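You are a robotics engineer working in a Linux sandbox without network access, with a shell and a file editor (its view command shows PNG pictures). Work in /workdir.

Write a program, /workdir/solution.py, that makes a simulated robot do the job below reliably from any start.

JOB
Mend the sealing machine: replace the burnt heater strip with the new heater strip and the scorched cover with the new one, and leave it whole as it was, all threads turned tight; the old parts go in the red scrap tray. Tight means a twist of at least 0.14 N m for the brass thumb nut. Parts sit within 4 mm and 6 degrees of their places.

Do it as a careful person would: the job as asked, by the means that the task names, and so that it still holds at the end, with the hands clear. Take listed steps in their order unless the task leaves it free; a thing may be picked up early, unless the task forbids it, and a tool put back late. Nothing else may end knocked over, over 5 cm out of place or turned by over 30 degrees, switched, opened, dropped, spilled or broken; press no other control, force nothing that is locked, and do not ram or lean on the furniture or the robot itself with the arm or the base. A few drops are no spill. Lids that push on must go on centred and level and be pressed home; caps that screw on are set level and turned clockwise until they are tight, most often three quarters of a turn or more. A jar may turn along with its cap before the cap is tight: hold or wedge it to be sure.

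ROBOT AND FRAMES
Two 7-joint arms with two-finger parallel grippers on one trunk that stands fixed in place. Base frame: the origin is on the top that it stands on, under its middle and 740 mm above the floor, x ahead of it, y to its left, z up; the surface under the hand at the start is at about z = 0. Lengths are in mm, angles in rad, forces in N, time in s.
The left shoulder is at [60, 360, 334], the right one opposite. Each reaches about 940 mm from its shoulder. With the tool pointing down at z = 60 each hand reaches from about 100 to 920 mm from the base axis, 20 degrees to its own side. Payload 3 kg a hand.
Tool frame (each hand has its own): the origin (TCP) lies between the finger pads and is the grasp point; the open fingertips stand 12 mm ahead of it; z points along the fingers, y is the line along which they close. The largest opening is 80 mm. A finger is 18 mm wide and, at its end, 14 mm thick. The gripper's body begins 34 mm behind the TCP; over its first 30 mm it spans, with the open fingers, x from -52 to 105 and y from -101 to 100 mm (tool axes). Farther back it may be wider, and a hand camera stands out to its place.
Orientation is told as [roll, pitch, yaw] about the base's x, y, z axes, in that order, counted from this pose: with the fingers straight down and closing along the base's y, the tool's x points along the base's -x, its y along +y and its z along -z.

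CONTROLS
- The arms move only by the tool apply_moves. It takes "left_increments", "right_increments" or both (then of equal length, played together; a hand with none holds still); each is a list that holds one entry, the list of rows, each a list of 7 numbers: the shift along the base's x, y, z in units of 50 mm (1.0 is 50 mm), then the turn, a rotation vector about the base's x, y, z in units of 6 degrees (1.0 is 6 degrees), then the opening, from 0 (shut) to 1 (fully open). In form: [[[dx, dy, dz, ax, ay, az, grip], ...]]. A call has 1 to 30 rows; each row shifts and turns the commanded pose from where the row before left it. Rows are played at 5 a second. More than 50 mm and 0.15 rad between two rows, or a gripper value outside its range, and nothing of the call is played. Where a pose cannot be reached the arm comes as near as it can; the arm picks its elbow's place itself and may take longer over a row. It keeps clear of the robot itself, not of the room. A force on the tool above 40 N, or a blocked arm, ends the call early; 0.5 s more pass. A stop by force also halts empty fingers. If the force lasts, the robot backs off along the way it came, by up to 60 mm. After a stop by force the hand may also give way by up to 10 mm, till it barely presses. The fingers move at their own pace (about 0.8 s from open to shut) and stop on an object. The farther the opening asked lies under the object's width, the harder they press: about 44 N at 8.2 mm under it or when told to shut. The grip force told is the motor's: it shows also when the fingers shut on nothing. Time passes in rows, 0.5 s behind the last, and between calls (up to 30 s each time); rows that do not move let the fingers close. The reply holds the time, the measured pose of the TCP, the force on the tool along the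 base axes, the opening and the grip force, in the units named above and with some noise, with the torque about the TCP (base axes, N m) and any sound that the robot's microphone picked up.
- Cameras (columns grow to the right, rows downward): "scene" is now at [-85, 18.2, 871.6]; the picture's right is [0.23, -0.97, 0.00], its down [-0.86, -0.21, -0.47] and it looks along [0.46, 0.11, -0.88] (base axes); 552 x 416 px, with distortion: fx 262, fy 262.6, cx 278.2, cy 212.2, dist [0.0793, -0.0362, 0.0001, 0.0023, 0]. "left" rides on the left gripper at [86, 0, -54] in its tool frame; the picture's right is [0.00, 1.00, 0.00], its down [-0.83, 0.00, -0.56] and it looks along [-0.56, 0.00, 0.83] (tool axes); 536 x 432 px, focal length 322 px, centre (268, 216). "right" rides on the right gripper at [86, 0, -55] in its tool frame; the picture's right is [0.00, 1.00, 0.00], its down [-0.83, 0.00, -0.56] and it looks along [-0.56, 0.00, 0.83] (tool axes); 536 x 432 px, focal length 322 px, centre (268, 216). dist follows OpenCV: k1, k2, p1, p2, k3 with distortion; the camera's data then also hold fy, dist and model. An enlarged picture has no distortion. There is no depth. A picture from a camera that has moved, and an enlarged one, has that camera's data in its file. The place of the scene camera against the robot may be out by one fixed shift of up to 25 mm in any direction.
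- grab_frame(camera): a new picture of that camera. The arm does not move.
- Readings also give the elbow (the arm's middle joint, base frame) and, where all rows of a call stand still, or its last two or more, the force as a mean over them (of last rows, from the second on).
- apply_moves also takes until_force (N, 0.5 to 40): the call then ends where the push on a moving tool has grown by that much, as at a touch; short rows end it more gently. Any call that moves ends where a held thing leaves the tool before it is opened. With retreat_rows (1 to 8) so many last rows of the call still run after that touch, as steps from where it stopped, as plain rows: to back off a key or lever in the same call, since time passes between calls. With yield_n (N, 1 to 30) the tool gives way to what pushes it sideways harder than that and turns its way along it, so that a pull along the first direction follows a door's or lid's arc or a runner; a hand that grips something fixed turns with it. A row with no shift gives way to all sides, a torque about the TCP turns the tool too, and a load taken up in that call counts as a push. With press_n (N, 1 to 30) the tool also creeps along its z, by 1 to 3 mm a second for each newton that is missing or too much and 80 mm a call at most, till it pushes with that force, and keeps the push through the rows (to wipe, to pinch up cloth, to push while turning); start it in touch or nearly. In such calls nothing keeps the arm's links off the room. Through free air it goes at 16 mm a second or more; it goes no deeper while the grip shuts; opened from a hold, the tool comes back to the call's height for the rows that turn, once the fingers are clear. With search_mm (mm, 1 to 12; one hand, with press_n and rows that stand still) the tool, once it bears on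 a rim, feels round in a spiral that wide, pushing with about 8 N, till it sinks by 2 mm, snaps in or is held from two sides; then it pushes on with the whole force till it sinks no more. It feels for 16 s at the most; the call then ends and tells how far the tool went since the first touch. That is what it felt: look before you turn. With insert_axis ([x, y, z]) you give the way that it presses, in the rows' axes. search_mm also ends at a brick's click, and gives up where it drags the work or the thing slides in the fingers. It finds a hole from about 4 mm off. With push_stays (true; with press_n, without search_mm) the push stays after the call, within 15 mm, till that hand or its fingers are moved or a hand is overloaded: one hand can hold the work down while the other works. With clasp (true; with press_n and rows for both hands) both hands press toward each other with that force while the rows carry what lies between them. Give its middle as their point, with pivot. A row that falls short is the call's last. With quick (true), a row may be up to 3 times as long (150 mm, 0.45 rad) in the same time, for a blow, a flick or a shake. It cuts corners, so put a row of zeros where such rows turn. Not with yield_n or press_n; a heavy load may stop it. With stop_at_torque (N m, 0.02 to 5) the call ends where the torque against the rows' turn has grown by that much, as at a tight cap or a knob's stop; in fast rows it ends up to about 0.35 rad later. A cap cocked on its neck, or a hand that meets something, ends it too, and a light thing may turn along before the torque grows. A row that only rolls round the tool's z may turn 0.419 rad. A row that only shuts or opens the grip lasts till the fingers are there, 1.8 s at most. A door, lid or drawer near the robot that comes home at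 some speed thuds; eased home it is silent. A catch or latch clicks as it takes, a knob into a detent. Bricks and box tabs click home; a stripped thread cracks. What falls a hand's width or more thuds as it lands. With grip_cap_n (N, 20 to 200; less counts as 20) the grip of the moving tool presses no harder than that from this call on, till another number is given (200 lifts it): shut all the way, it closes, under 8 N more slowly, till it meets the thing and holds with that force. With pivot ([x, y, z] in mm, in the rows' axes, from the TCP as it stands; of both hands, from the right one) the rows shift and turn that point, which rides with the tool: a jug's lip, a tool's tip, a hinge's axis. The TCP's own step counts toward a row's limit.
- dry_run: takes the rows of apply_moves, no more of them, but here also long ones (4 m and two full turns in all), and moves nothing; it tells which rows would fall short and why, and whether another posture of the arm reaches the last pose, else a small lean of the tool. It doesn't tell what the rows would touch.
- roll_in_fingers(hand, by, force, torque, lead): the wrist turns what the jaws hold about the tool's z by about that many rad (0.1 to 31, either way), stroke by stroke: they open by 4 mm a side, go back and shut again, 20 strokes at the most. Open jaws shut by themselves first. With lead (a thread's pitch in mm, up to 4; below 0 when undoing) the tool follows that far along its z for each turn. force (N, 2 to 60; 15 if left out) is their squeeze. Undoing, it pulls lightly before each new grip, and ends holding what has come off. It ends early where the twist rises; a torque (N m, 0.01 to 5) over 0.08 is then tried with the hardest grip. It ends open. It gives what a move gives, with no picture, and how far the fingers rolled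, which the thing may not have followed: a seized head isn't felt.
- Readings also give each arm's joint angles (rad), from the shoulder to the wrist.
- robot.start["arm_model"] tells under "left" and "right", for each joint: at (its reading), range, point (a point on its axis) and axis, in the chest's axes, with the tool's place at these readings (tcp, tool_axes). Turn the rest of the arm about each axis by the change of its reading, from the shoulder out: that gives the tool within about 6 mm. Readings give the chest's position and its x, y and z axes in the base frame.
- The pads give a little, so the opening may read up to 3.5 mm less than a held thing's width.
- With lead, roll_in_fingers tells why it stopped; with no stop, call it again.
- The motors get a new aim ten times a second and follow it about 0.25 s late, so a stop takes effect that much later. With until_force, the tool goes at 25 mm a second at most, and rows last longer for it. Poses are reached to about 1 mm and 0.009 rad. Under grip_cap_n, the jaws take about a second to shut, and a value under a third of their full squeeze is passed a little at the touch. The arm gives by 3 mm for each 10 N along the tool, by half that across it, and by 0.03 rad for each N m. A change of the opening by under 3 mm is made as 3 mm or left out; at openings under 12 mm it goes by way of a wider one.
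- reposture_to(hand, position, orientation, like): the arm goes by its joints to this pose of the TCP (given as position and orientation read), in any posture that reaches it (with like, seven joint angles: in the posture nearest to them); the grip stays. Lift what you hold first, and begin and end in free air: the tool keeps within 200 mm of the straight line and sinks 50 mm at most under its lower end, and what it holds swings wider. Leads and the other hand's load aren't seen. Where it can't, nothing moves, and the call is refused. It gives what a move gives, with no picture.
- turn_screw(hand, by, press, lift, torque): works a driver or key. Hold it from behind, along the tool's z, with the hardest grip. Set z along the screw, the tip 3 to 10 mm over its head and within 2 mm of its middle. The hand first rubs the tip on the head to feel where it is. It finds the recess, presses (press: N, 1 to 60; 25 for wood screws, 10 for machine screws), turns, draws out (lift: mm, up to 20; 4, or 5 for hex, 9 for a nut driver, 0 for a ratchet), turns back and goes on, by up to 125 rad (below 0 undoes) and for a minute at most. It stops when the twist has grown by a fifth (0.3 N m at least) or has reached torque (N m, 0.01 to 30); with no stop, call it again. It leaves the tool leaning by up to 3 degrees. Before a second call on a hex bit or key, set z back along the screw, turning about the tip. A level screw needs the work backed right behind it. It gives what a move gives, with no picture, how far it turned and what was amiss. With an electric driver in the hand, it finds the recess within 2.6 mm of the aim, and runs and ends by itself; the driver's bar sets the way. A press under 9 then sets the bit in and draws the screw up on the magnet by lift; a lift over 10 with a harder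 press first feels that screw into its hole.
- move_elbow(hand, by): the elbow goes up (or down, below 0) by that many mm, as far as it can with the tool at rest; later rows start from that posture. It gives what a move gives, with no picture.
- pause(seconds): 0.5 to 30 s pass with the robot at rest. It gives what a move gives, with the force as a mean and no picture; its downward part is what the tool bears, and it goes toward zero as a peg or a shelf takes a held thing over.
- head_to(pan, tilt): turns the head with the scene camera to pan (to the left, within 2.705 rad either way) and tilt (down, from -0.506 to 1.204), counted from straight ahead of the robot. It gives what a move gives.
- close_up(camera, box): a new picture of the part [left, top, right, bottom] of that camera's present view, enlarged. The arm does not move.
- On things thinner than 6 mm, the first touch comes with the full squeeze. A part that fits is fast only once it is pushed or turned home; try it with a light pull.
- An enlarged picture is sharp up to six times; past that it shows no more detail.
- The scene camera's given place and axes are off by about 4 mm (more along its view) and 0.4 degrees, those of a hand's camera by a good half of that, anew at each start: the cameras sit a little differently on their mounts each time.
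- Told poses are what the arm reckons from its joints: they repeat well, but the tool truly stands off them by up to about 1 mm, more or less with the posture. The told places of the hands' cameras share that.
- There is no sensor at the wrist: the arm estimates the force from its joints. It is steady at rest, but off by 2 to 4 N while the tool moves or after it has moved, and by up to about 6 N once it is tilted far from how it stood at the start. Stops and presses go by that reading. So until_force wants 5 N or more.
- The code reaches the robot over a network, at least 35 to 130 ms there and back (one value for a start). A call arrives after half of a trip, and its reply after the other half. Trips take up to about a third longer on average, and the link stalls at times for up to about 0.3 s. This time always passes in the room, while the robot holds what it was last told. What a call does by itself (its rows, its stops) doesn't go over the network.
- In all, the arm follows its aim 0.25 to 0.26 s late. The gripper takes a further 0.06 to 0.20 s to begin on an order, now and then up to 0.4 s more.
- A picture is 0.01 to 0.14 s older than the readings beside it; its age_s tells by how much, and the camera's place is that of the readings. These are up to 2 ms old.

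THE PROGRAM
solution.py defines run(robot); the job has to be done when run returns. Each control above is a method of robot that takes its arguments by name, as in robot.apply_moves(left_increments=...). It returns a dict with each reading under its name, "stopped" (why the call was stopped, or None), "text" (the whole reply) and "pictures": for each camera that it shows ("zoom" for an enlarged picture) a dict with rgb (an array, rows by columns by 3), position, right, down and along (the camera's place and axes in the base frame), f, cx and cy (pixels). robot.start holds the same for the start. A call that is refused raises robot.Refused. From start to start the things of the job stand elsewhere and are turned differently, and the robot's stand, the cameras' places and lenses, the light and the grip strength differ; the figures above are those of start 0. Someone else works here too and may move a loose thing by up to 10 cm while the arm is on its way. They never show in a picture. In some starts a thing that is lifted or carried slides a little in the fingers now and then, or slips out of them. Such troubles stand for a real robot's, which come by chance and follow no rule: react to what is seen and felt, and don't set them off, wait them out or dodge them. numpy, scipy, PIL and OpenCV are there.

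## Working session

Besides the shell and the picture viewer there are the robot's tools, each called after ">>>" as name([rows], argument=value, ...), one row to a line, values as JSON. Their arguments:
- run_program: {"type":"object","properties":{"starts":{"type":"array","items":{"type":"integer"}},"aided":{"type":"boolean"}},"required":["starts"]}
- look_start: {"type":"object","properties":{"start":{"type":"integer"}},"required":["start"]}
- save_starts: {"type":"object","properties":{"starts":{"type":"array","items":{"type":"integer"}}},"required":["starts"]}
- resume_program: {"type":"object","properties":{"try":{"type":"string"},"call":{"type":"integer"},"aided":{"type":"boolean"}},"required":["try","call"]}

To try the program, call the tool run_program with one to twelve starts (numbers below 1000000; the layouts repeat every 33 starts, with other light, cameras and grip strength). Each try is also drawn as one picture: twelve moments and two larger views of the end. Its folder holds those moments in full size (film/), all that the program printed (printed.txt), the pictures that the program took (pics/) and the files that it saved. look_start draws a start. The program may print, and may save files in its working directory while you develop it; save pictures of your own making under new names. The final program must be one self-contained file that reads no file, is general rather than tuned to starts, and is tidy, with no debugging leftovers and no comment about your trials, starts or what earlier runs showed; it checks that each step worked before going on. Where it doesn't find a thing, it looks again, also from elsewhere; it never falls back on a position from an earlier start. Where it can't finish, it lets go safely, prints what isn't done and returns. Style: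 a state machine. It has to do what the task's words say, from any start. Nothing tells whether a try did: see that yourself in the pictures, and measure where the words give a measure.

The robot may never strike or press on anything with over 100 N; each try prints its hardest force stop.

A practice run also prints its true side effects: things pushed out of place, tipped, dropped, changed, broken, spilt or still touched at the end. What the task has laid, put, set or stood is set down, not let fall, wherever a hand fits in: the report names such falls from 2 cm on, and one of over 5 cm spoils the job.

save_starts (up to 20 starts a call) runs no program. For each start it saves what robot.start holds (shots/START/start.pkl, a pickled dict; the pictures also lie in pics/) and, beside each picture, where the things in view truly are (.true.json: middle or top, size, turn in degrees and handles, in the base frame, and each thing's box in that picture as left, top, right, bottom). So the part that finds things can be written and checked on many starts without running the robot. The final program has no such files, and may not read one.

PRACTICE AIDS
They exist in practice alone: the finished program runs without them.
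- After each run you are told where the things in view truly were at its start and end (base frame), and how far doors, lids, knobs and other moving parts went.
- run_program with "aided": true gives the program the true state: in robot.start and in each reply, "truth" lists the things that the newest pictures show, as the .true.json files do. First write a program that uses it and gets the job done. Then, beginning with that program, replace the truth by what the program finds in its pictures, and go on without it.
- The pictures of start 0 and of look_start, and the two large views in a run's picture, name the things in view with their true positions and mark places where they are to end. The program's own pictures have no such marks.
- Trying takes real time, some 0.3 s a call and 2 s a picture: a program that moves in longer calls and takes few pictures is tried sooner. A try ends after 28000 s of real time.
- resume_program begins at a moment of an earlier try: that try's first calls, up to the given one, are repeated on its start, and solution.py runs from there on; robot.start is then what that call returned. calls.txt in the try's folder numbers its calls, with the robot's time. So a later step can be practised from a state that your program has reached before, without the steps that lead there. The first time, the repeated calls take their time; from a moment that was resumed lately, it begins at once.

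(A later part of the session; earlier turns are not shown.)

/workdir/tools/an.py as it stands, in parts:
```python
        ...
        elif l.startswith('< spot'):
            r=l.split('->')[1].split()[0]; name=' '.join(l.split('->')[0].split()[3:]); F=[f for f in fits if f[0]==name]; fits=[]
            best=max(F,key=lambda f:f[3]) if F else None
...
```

```bash
cd /workdir
sed -i "s/name=' '.join(l.split('->')\[0\].split()\[3:\])/name=' '.join(l.split('->')[0].split()[2:])/" tools/an.py
for s in 0 15 17; do tools/an.py "033_start$s" 100000 | sed 's/.*left_nut_on@\([0-9]*\): DROP/@\1 DROP/' | cut -c1-1150; echo; done
```

```text
@222 DROP left nut (251.8 138.0 91.0 | -0.0 -0.2 65.36) | !! left_nut_on: the left nut has left the fingers. | retrieve@240: SOUGHT left nut lie 0 (177.2 132.0 0.0 | 0.0 0.0 72.15) truth err [0.2 1.  0. ] 63.15 tilt 180 | left_nut_on@253: !! left_nut_on: the left nut is not seen where it was left. | retrieve@258: !! retrieve: the left nut is nowhere to be seen. | retrieve@286: SOUGHT left nut lie 0 (181.6 198.8 0.0 | 0.0 0.0 3.69) truth err [ 0.6 -0.2  0. ] 12.69 tilt 180 | left_nut_on@314: weak left nut pic[71] s0.69 TE[0.5, -0.5, -0.1] | weak left nut pic[72] s0.67 TE[49.3, -7.8, -0.0] | weak left nut pic[73] s0.68 TE[0.5, -0.5, 0.1] | lower -2.74 | left_nut_tight@363: bears_twist NO | bears_twist NO | left_nut_on@586: HOLD left nut pic 97 (-0.0 0.0 -5.0 | 0.0 -0.0 -0.00) TE [-0.1 -0.1  0.3] 22.28 tilt 180 | lower -3.02 | left_nut_tight@621: bears_twist NO | bears_twist NO | !! left_nut_tight: the fingers do not get round the left nut. | left_nut_tight@780: bears_twist NO | bears_twist NO | #968 stopped in row 6 (right hand): the held thing left the tool; the commanded pose is now the | !! left_nut_tight: the hand was stopped whil

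@591 DROP left nut (263.6 116.8 89.6 | -0.0 -0.2 38.25) | !! left_nut_on: the left nut has left the fingers. | retrieve@610: SOUGHT left nut lie 0 (300.9 114.9 52.0 | 0.0 0.0 44.92) truth err [ 0.9 -0.1  0. ] 46.92 tilt 180 | left_nut_on@641: weak left nut pic[143] s0.65 TE[-3.1, -0.2, -0.3] | weak left nut pic[144] s0.66 TE[1.3, -0.1, 0.3] | lower -3.36 | left_nut_tight@686: bears_twist NO | bears_twist NO | left_nut_on@921: HOLD left nut pic 168 (0.0 -0.0 -4.0 | 0.0 0.0 0.00) TE [0.  0.5 1.5] -22.91 tilt 178 | lower -3.43 | left_nut_tight@956: bears_twist NO | bears_twist NO | left_nut_on@1191: HOLD left nut pic 190 (-0.0 -0.0 -3.9 | -0.0 -0.0 -0.00) TE [0.7 0.1 1.2] 50.91 tilt 180 | lower -3.45 | left_nut_tight@1226: bears_twist NO | bears_twist NO | left_nut_on@1458: HOLD left nut pic 212 (0.0 0.0 -3.9 | -0.0 0.0 0.00) TE [-0.1 -0.2  1.6] 69.32 tilt 180 | lower -3.08 | left_nut_tight@1493: bears_twist NO | bears_twist NO | left_nut_on@1729: HOLD left nut pic 234 (-0.1 0.0 -4.0 | -0.0 0.0 0.00) TE [0.1 0.2 1.1] -21.28 tilt 179 | lower -3.05 | left_nut_tight@1764: bears_twist NO | bears_twist NO | left_nut_on@1997: HOLD left nut p

@281 DROP left nut (261.5 270.6 105.9 | -0.0 0.1 156.09) | !! left_nut_on: the left nut has left the fingers. | retrieve@298: SOUGHT left nut lie 1 (264.0 245.7 67.0 | 0.0 0.0 -87.91) truth err [ 1.  -3.3  4. ] -88.91 tilt 90 | left_nut_on@333: weak left nut pic[66] s0.72 TE[0.1, -3.3, 4.0] | weak left nut pic[67] s0.61 TE[2.4, 13.2, 4.0] | close_in left nut NO | SOUGHT left nut lie 0 (292.0 57.5 49.3 | -1.4 -4.2 -0.68) truth err [ 1.  -0.5 -2.7] -21.68 tilt 180 | !! left_nut_on: the left nut does not go onto its stud. | left_nut_on@394: weak left nut pic[83] s0.80 TE[-55.5, 3.9, -2.8] | weak left nut pic[84] s0.75 TE[-55.4, 4.3, -2.7] | weak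 left nut pic[85] s0.82 TE[-52.4, 1.0, -3.0] | HOLD left nut pic 86 (0.1 -0.0 3.7 | -0.0 0.0 0.00) TE [-0.   0.1  0.9] -22.49 tilt 180 | lower -3.24 | left_nut_tight@442: bears_twist NO | bears_twist NO | left_nut_on@687: HOLD left nut pic 109 (-0.0 0.0 -4.3 | -0.0 -0.0 -0.00) TE [ 0.1 -0.1  0.4] 66.37 tilt 179 | lower -3.28 | left_nut_tight@722: bears_twist NO | bears_twist NO | left_nut_on@957: HOLD left nut pic 131 (0.0 0.0 -4.3 | -0.0 0.0 -0.00) TE [ 0.3 -0.4  0.7] 22.31 tilt 180 | lower 10.
```

View /tmp/n.png

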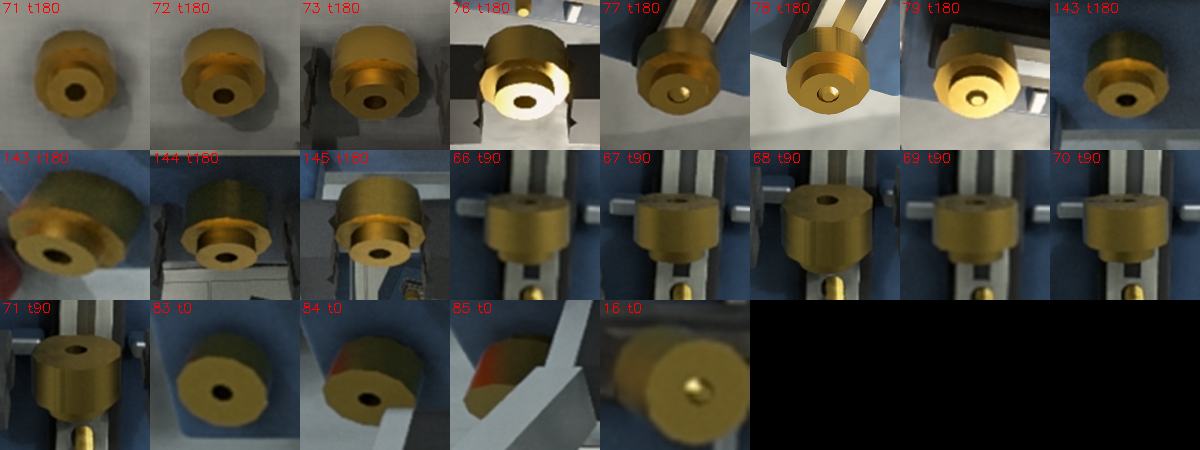

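```bash
cd /workdir
A() { tools/an.py "033_start$1" 100000 | sed "s/.*$2@\([0-9]*\): DROP/@\1 DROP/; s/truth err/TE/g; s/  */ /g" | cut -c1-$3; echo; }; A 2 left_nut_on 480; A 4 new_cover_on 900;  A 7 right_nut_off 450; A 12 new_strip_on 800; A 28 old_cover_out 700; tail -12 runs/033_start7/log.txt | cut -c1-220 | head -6
```

```text
@269 DROP left nut (247.6 151.7 91.3 | -0.0 -0.1 73.97) | !! left_nut_on: the left nut has left the fingers. | retrieve@284: SOUGHT left nut lie 0 (214.3 141.8 0.0 | 0.0 0.0 81.19) TE [-1.7 -0.2 0. ] 71.19 tilt 180 | left_nut_on@294: !! left_nut_on: the left nut is not seen where it was left. | retrieve@301: SOUGHT left nut lie 0 (214.8 141.8 0.0 | 0.0 0.0 -174.21) TE [-1.2 -0.2 0. ] -4.21 tilt 180 | left_nut_on@318: !! left_nut_on: the left nut is not seen where it was left.

@513 DROP new cover (223.4 157.4 108.6 | 0.0 0.0 -90.52) | !! new_cover_on: the new cover has left the fingers. | retrieve@531: SOUGHT new cover lie 7 (165.8 171.3 -2.6 | -29.6 0.1 -94.64) TE [-5.2 0.3 -2.6] 0.36 tilt 180 | new_cover_on@541: weak new cover pic[105] s0.72 TE[54.4, -0.4, -2.6] | SOUGHT new cover lie 6 (123.2 171.9 0.0 | 0.0 0.0 -95.15) TE [ 0.2 -0.1 0. ] -0.15 tilt 180 | SOUGHT new cover lie 6 (96.5 172.0 0.0 | 0.0 0.0 -109.35) | SOUGHT new cover lie 6 (497.6 -163.9 0.0 | 0.0 0.0 89.59) TE [-0.4 0.1 0. ] -0.41 tilt 180 | !! new_cover_on: the new cover does not lie on its seat. | new_cover_on@644: spot new cover 9.87 pic[124] s0.90 TE[0.4, -8.9, 0.2] | close_in new cover NO | spot new cover 6.15 pic[125] s0.87 TE[0.8, -15.0, 0.3] | weak new cover pic[126] s0.93 TE[0.4, -14.5, 0.1] | weak new cover pic[127] s0.85 TE[0.3, -14.5, 0.2] | SOUGHT new cover lie 6 (312.2 489.5 6.0 

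@62 DROP right nut (281.2 22.5 89.2 | 0.1 0.0 24.89) | !! right_nut_off: the right nut has left the fingers. | retrieve@102: SOUGHT right nut lie 1 (265.7 11.6 52.0 | 0.0 0.0 59.46) TE [-2.3 1.6 4. ] 89.46 tilt 90 | right_nut_off@127: SOUGHT right nut lie 0 (254.7 -11.1 0.0 | 0.0 0.0 60.00) TE [-0.3 -0.1 0. ] -7.00 tilt 180 | !! right_nut_off: the right nut is not seen where it was left. | retrieve@155: SOUGHT right nut lie 0 (255.2 -11.3 0.0 | 0

@227 DROP new strip (326.4 341.2 71.3 | 0.0 -0.1 -22.20) | !! new_strip_on: the new strip has left the fingers. | retrieve@242: SOUGHT new strip lie 0 (323.8 355.2 7.1 | 7.8 2.3 -16.91) TE [0.8 1.2 7.1] 0.09 tilt 7 | new_strip_on@252: SOUGHT new strip lie 0 (380.4 369.9 5.7 | 10.3 2.8 -23.66) TE [11.4 -4.1 5.7] 0.34 tilt 7 | weak new strip pic[55] s0.86 TE[-8.2, 5.5, 6.6] | SOUGHT new strip lie 0 (363.1 352.6 0.0 | 0.0 0.0 -13.50) TE [-0.9 0.6 0. ] 0.50 tilt 0 | #382 {'left hand out of reach, a': 'row 18 (row 18: joint 5, 6 at its end (1 is at the shoulder | !! new_strip_on: the left hand was stopped on its way. | new_strip_on@382: !! new_strip_on: there is no room for the new strip. | new_strip_on@432: !! new_strip_on: there is no room for the new strip. | new_strip_on@482: !! new_strip_o

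@40 DROP scorched cover (281.2 -25.1 99.3 | -0.0 0.1 35.69) | !! old_cover_out: the scorched cover has left the fingers. | retrieve@57: SOUGHT scorched cover lie 5 (279.0 -58.4 -1.3 | 10.6 -0.4 4.10) TE [ 1. -0.4 1.7] 0.10 tilt 161 | old_cover_out@70: close_on scorched cover NO | !! old_cover_out: the scorched cover is not seen where it was left. | retrieve@86: SOUGHT scorched cover lie 6 (274.4 -38.4 0.0 | 0.0 0.0 6.27) TE [ 0.4 -1.4 0. ] 0.27 tilt 180 | old_cover_out@96: SOUGHT scorched cover lie 6 (274.6 -37.6 0.0 | 0.0 0.0 5.97) TE [ 0.6 -0.6 0. ] -0.03 tilt 180 | SOUGHT scorched cover lie 6 (199.7 -37.2 0.0 | 0.0 0.0 5.78) TE [ 0.7 -0.2 0. ] -0.22 tilt 180 | close_in scorched cover NO |

  dry right hand would fall short: row 2, 3, 4, 5, 6, 7, 8, 9, 10, 11 (row 2: the arm would meet the robot's body; short by 25.0 mm and 0.157 rad; another posture of the arm re
  dry right hand would fall short: row 2, 3, 4, 5, 6, 7, 8, 9, 10, 11 (row 2: the arm would meet the robot's body; short by 33.0 mm and 0.192 rad; another posture of the arm re
  dry right hand would fall short: row 2, 3, 4, 5, 6, 7, 8, 9, 10, 11 (row 2: the arm would meet the robot's body; short by 37.0 mm and 0.471 rad; another posture of the arm re
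  dry right hand would fall short: row 2, 3, 4, 5, 6, 7, 8, 9, 10, 11 (row 2: the arm would meet the robot's body; short by 37.0 mm and 0.227 rad; another posture of the arm re
  dry right hand would fall short: row 2, 3, 4, 5, 6, 7, 8, 9, 10, 11 (row 2: the arm would meet the robot's body; short by 32.0 mm and 0.401 rad; another posture of the arm re
  dry right hand would fall short: row 3 (row 3: the arm would meet the robot's body; short by 50.0 mm and 0.0 rad; another posture of the arm reaches the last pose)
```

```bash
cd /workdir; wc -l src/*; cat src/a_geometry.py src/b_things.py
```

```text
  158 src/a_geometry.py
  158 src/b_things.py
  248 src/c_vision.py
  185 src/d_hand.py
  170 src/e_room.py
  192 src/f_looking.py
  225 src/g_handling.py
  408 src/h_job.py
 1744 total
"""Mend the bar sealer: exchange its heater strip and its cover, and put the old ones in the scrap tray.

Lengths are in mm. A pose is a 4 x 4 matrix. Every part has its origin in the middle of its underside and its x along
its length. The sealer's origin is on the table under the middle of the jaw, and its hinge lies toward its -y.
"""
import itertools
import re
from collections import Counter, namedtuple

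import cv2
import numpy as np
from scipy.fft import fft2, ifft2, next_fast_len
from scipy.ndimage import gaussian_filter1d, maximum_filter, maximum_filter1d
from scipy.spatial import ConvexHull
from scipy.spatial.transform import Rotation

# ------------------------------------------------------------------------------------------------------------ poses

FINGERS_DOWN = np.diag([-1.0, 1.0, -1.0])
inv = np.linalg.inv


def rigid(turn=np.eye(3), place=(0, 0, 0)):
    pose = np.eye(4)
    pose[:3, :3], pose[:3, 3] = turn, place
    return pose


def flat(x=0.0, y=0.0, z=0.0, yaw=0.0):
    """A level pose, turned by yaw degrees."""
    return rigid(Rotation.from_euler("z", yaw, degrees=True).as_matrix(), (x, y, z))


def nudge(step):
    """The pose for a shift (three lengths) and a turn (a rotation vector in degrees)."""
    return rigid(Rotation.from_rotvec(step[3:], degrees=True).as_matrix(), step[:3])


def tool_at(x=0.0, y=0.0, z=0.0, yaw=0.0, lean=0.0):
    """A tool pose with the fingers down; a lean tips them toward the camera's side, so it looks more steeply down."""
    return rigid(Rotation.from_euler("ZY", [yaw, lean], degrees=True).as_matrix() @ FINGERS_DOWN, (x, y, z))


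def moved(pose, points):
    return np.asarray(points, float) @ pose[:3, :3].T + pose[:3, 3]


def raised(pose, by):
    return flat(z=by) @ pose


def backed(pose, by):
    """A tool pose drawn back along its own axis."""
    return pose @ flat(z=-by)


def pitched(degrees):
    return nudge([0, 0, 0, 0, degrees, 0])


def rolled(degrees):
    return nudge([0, 0, 0, degrees, 0, 0])


def level(pose, height):
    return flat(*pose[:2, 3], height, heading(pose))


def heading(pose):
    return np.degrees(np.arctan2(pose[1, 0], pose[0, 0]))


def tilt(pose):
    return np.degrees(np.arccos(min(pose[2, 2], 1)))


def roll_of(pose):
    return np.degrees(np.arctan2(pose[2, 1], pose[2, 2]))


def wrap(angle, period=360):
    return (angle + period / 2) % period - period / 2


def turn_between(start, end):
    return Rotation.from_matrix(end[:3, :3] @ start[:3, :3].T).as_rotvec()


def distance(one, other):
    """How far apart two poses are, seen from above."""
    return np.linalg.norm(one[:2, 3] - other[:2, 3])


def unit(vectors):
    return vectors / np.maximum(np.linalg.norm(vectors, axis=-1, keepdims=True), 1e-9)


# ----------------------------------------------------------------------------------------------------------- shapes

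Edge = namedtuple("Edge", "start end face other_face radius")


class Solid:
    """A convex piece of a thing. It hides what lies behind it, and its edges are looked for in the pictures."""

    def __init__(self, corners, edges=(), opaque=True):
        self.corners, self.edges = np.array(corners, float), list(edges)
        self.planes = np.unique(ConvexHull(self.corners).equations.round(6), axis=0) if opaque else None

    def placed(self, pose):
        edges = [Edge(*moved(pose, edge[:2]), *moved(rigid(pose[:3, :3]), edge[2:4]), edge.radius)
                 for edge in self.edges]
        return Solid(moved(pose, self.corners), edges, self.planes is not None)


def prism(outline, low, high, radius=0.0, edges="all"):
    """An upright prism on an anticlockwise outline. With no height it is a mark on a surface."""
    outline, up = np.array(outline, float), np.array([0.0, 0.0, 1.0])
    foot, top = (np.c_[outline, np.full(len(outline), z)] for z in (low, high))
    sides = unit(np.cross(np.roll(top, -1, 0) - top, up))
    found = []
    for i in range(len(outline) if edges else 0):
        j = (i + 1) % len(outline)
        found.append(Edge(top[i], top[j], up, sides[i], radius))
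        if edges == "all" and high > low:
            found += [Edge(foot[i], foot[j], -up, sides[i], radius), Edge(foot[j], top[j], sides[i], sides[j], radius)]
    return Solid(np.r_[foot, top], found, high > low)


def box(x, y, z, **style):
    (x0, x1), (y0, y1) = sorted(x), sorted(y)
    return prism([(x0, y0), (x1, y0), (x1, y1), (x0, y1)], *z, **style)


def drum(x, y, across, z, **style):
    angles = np.linspace(0, 2 * np.pi, 16, endpoint=False)
    return prism(np.c_[np.cos(angles), np.sin(angles)] * across / 1.987 + (x, y), *z, **style)


def block(x, y, z):
    return Solid(list(itertools.product(x, y, z)))


def both(half):
    return -half, half


def corners_of(solids):
    return np.concatenate([solid.corners for solid in solids])


def skin(solids, spacing=9.0):
    """Points spread over the edges and faces of the solids."""
    lines = [np.linspace(a, b, int(np.linalg.norm(b - a) / spacing) + 2)
             for solid in solids if solid.planes is not None for face in ConvexHull(solid.corners).simplices
             for a, b in itertools.combinations(solid.corners[face], 2)]
    points = np.concatenate([corners_of(solids), *lines])
    return points[np.unique(np.rint(points / spacing), axis=0, return_index=True)[1]]
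# ----------------------------------------------------------------------------------------------------------- things

SIDES = (-1, 1)
STUD_AT, STUD_TOP, DECK, TRAY_FLOOR, RESTS = 128.0, 81.5, 52.0, 6.0, 18.0
SURFACES = (0.0, TRAY_FLOOR, RESTS, 22.0, DECK, 62.0, 67.0)
THREAD_PITCH, THREAD_LENGTH = 0.8, 5.0

# Where the fingers take a part: along it toward the camera, above its underside, the tool's lean, the opening
# before, the opening that is read once they hold it, and how high the sides are that they hold.
Hold = namedtuple("Hold", "along height lean opening width side")
# solids give the edges; face is the half length, half width and height of a patch with the thing's own colour, and
# tint is that colour against the table's, as log(red / green) and log(blue / green); grain is the step of a search;
# frame is the pose in which the shape has the upright thing.
Shape = namedtuple("Shape", "solids face tint grain hold frame", defaults=(None, np.eye(4)))
UPSIDE_DOWN = 2


class Part:
    """A thing, with a shape for each way that it may lie. lie is the number of the present one; 0 is upright."""

    def __init__(self, name, shapes, seat=None):
        self.name, self.kind, self.shapes, self.seat = name, name.split()[-1], shapes, seat
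        self.assume(0)

    def assume(self, lie):
        self.lie = lie % len(self.shapes)
        self.solids, self.face, self.tint, self.grain, self.hold, self.frame = self.shapes[self.lie]
        corners = corners_of(self.solids)
        self.bulk, self.length = block(*zip(corners.min(0), corners.max(0))), np.ptp(corners[:, 0])
        self.round = self.kind == "nut" and self.lie % 2 == 0


def all_lies(solids, face, tint, grain, turn, holds):
    """A part's shapes: upright, and then turned on by a quarter each time."""
    shapes = [Shape(solids, face, tint, grain, holds[0])]
    for quarters, hold in enumerate(holds[1:], 1):
        corners = moved(turn(90 * quarters), corners_of(solids))
        middle, bottom = (corners.min(0) + corners.max(0)) / 2, corners[:, 2].min()
        frame = flat(*-middle[:2], -bottom) @ turn(90 * quarters)
        core = face and (face[0], 4, middle[2] - bottom)
        shapes.append(Shape([solid.placed(frame) for solid in solids], core, tint, grain, hold, frame))
    return shapes


def strip_shapes(lean):
    holes = [drum(s * STUD_AT, 0, 6.6, (0, 0)) for s in SIDES]
    solids = [box(both(136), both(7), (0, 5)), box(both(123), both(2.5), (5, 5))]
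    solids += [hole.placed(side) for hole in holes for side in (flat(z=5), rolled(180))]
    upright, on_edge = Hold(lean + 5, 7.5, lean, 26, 13.0, 5), Hold(12, 14, 0, 26, 4.5, 14)
    return all_lies(solids, None, None, 1.4, rolled, (upright, on_edge, upright._replace(along=-30), on_edge))


def cover_shapes(tint, lean):
    solids = [box(both(86), both(10.5), (2, 18)), box(both(86), both(21), (0, 2)),
              box(both(86), both(8.5), (0, 0)).placed(rolled(180))]
    upright, on_edge = Hold(12, 18.5, lean, 38, 20.3, 18), Hold(12, 22, 0, 54, 17.5, 31)
    holds = (upright, on_edge, Hold(-30, 20, lean, 54, 41.2, 18), on_edge)
    return all_lies(solids, (86, 10.5, 18), tint, 1.8, rolled, holds)


def frame_shapes():
    solids = [box(both(102), (s * 12.4, s * 23), (0, 8), radius=0.6) for s in SIDES]
    solids += [box((s * 90, s * 102), both(23), (18, 24), radius=0.6, edges="top") for s in SIDES]
    solids += [box((s * 90, s * 102), (t * 12.4, t * 23), (8, 18), edges=None) for s in SIDES for t in SIDES]
    upright, on_edge = Hold(15, 13.5, 0, 64, 45.4, 8), Hold(12, 44, 0, 46, 7.5, 46)
    return all_lies(solids, None, None, 1.5, rolled, (upright, on_edge, Hold(-30, 24, 0, 64, 45.4, 24), on_edge))


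def nut_shapes():
    """The thumb nut has a head on a narrower neck, and takes the thread only neck down."""
    bore = drum(0, 0, 5.2, (0, 0))
    solids = [drum(0, 0, 21.7, (4, 14)), drum(0, 0, 13.6, (0, 4)), bore.placed(flat(z=14)), bore.placed(rolled(180))]
    holds = (Hold(0, 14, 0, 31, 20.2, 14), Hold(0, 14, 30, 34, 20.2, 15), Hold(0, 16, 38, 31, 20.2, 10),
             Hold(0, 14, -20, 34, 20.2, 15))
    return all_lies(solids, (8, 8, 14), (0.25, -0.84), 1.2, pitched, holds)


def sealer_shapes(parts=()):
    solids = [box(both(150), (-85, 35), (1.8, DECK), radius=4.1), box(both(88), both(6.1), (DECK, 62))]
    for s in SIDES:
        solids += [box((s * 88, s * 141), both(10.5), (DECK, 62), radius=1), drum(s * STUD_AT, 0, 5, (62, 80)),
                   box((s * 56.3, s * 64), (-63.4, -82.5), (DECK, 88), radius=2)]
        solids += [box((s * 103.5, s * 108), (t * 13.6, t * 23), (DECK, 62), radius=1.3) for t in SIDES]
    solids += [solid.placed(part.seat) for part in parts for solid in part.solids]
    return [Shape(solids, None, (-0.22, 0.25), 2.6)]


def tray_shapes(length, width, height, tint=None, rests=()):
    x, y = length / 2, width / 2
    rim = [(sx * (x - 16) + 16 * np.cos(a), sy * (y - 16) + 16 * np.sin(a))
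           for k, (sx, sy) in enumerate([(1, 1), (-1, 1), (-1, -1), (1, -1)])
           for a in np.linspace(k, k + 1, 4) * np.pi / 2]
    solids = [prism(rim, height, height), block(both(x), both(y), (0, TRAY_FLOOR)), *rests]
    for s in SIDES:
        solids += [block(both(x), (s * (y - 4.5), s * y), (0, height)),
                   block((s * (x - 4.5), s * x), both(y), (0, height))]
    return [Shape(solids, (x - 4.5, y - 4.5, height), tint, 2.6)]


SEALER = Part("sealer", sealer_shapes())
TRAY = Part("scrap tray", tray_shapes(309, 149, 22, (0.94, -0.12)))
SPARES_TRAY = Part("spares tray", tray_shapes(299, 139, 16, rests=[block((s * 96, s * 104), (-50, -22), (0, RESTS))
                                                                   for s in SIDES]))
FRAME = Part("clip frame", frame_shapes(), flat(z=54))
OLD_COVER = Part("scorched cover", cover_shapes((0.24, -0.19), 22), flat(z=DECK))
NEW_COVER = Part("new cover", cover_shapes((0.24, -0.37), 30), flat(z=DECK))
OLD_STRIP = Part("burnt strip", strip_shapes(22), flat(z=62))
NEW_STRIP = Part("new strip", strip_shapes(30), flat(z=62))
RIGHT_NUT = Part("right nut", nut_shapes(), flat(-STUD_AT, 0, 67))
LEFT_NUT = Part("left nut", nut_shapes(), flat(STUD_AT, 0, 67))
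NUTS, STRIPS = (RIGHT_NUT, LEFT_NUT), (OLD_STRIP, NEW_STRIP)
SCRAP, SPARES = (OLD_COVER, OLD_STRIP), (NEW_STRIP, NEW_COVER)
AS_FOUND = (FRAME, OLD_COVER, OLD_STRIP, *NUTS)
WHOLE_SEALER = Part("whole sealer", sealer_shapes(AS_FOUND))
NUT_RESTS = (flat(-130, -56, DECK, -90), flat(-84, -40, DECK, -90))
SPARE_RESTS = {NEW_STRIP: flat(0, -36, RESTS), NEW_COVER: flat(0, 5, TRAY_FLOOR)}

# The sealer's raised arm.
SEALER_ARM = [Solid([(s * x, -73 - run + side, 82 + run + side) for x in (43.5, 55) for run in (0, 62)
                     for side in both(5.5)]) for s in SIDES]
SEALER_ARM += [block(both(56), (-77, -69), (78, 86)), block(both(82), (-152, -111), (124, 162))]
# The face of the leaflet, the room that it is given, and all the room behind the sealer that it may stand in.
LEAFLET = [box(both(210), (-303, 0), (-1, 0), edges="top").placed(nudge([0, 95, 0, -63.5, 0, 0]))]
LEAFLET_ROOM = Solid([(x, y, z) for x in both(222) for y, z in ((108, 0), (-32, 280), (-55, 280), (-108, 0))])
BEHIND_SEALER = Solid([(x, y, z) for x in (-255, 285) for y, z in ((-150, 0), (-235, 280), (-450, 280), (-450, 0))])
# The wall behind the table, the head's pole and the arms' feet, in the base frame; and the wall to the left.
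FIXTURES = [block((640, 900), both(900), (0, 1200)), drum(0, 0, 100, (0, 900), edges=None)]
FIXTURES += [drum(60, s * 360, 170, (0, 440), edges=None) for s in SIDES]
SIDE_WALL = block(both(900), (0, 300), (0, 1200))
# The room in which the shoulders turn. The arms keep clear of it by themselves, but their loads do not.
SHOULDERS = [Solid(corners_of([drum(60, s * 360, 170, (130, 440)), drum(60, s * 360, 290, (250, 440))])) for s in SIDES]

# How far the table reaches at the least from the robot and from the sealer; its top, the height of what lies on it,
# and that of all that may stand on it.
TABLE_RIGHT, TABLE_LEFT = (420.0, 530.0), (690.0, 575.0)
TABLE, LOW_THINGS, ALL_THINGS = (block(both(1500), both(1500), (-100, top)) for top in (0, 24, 280))

# The hand, in the tool's frame.
FINGERTIP = 12.0
PAD_LINES = [((8.69, 9.48, 9.48), (9.09, 9.40, -4.93)), ((7.98, 8.06, -6.09), (-5.95, 8.05, -6.07)),
             ((-7.43, 0.99, -6.27), (-7.36, 7.28, -6.47)), ((8.00, 2.48, 9.98), (8.25, 12.92, 10.15)),
             ((9.02, 14.26, 8.38), (9.00, 14.33, -4.57)), ((9.39, 1.00, -6.00), (9.72, 7.99, -6.24))]
HAND_BODY = [block(both(21), both(101), (-100, -36)), block((-52, -21), both(18), (-84, -47)),
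             block((21, 111), both(20), (-90, -52)), drum(0, 0, 120, (-270, -100), edges=None)]


def pad_lines(opening):
    """The lines on the finger pads by which a hand's camera finds its own place."""
    ends = [(np.array(line) + (0, opening / 2, 0)) * (1, s, 1) for line in PAD_LINES for s in SIDES]
    return [Solid([], [Edge(a, b, np.array([1.0, 0, 0]), np.zeros(3), 0.0) for a, b in ends], opaque=False)]


def fingers(opening):
    half = opening / 2
    tips = [block(both(9), (s * half, s * (half + 14.3)), (-6.3, FINGERTIP)) for s in SIDES]
    links = [Solid([(x, s * (half + y), z) for x in both(9.5)
                    for y, z in ((8, -6), (16, -5), (32, -22), (32, -36), (14, -36))]) for s in SIDES]
    return tips + links
```

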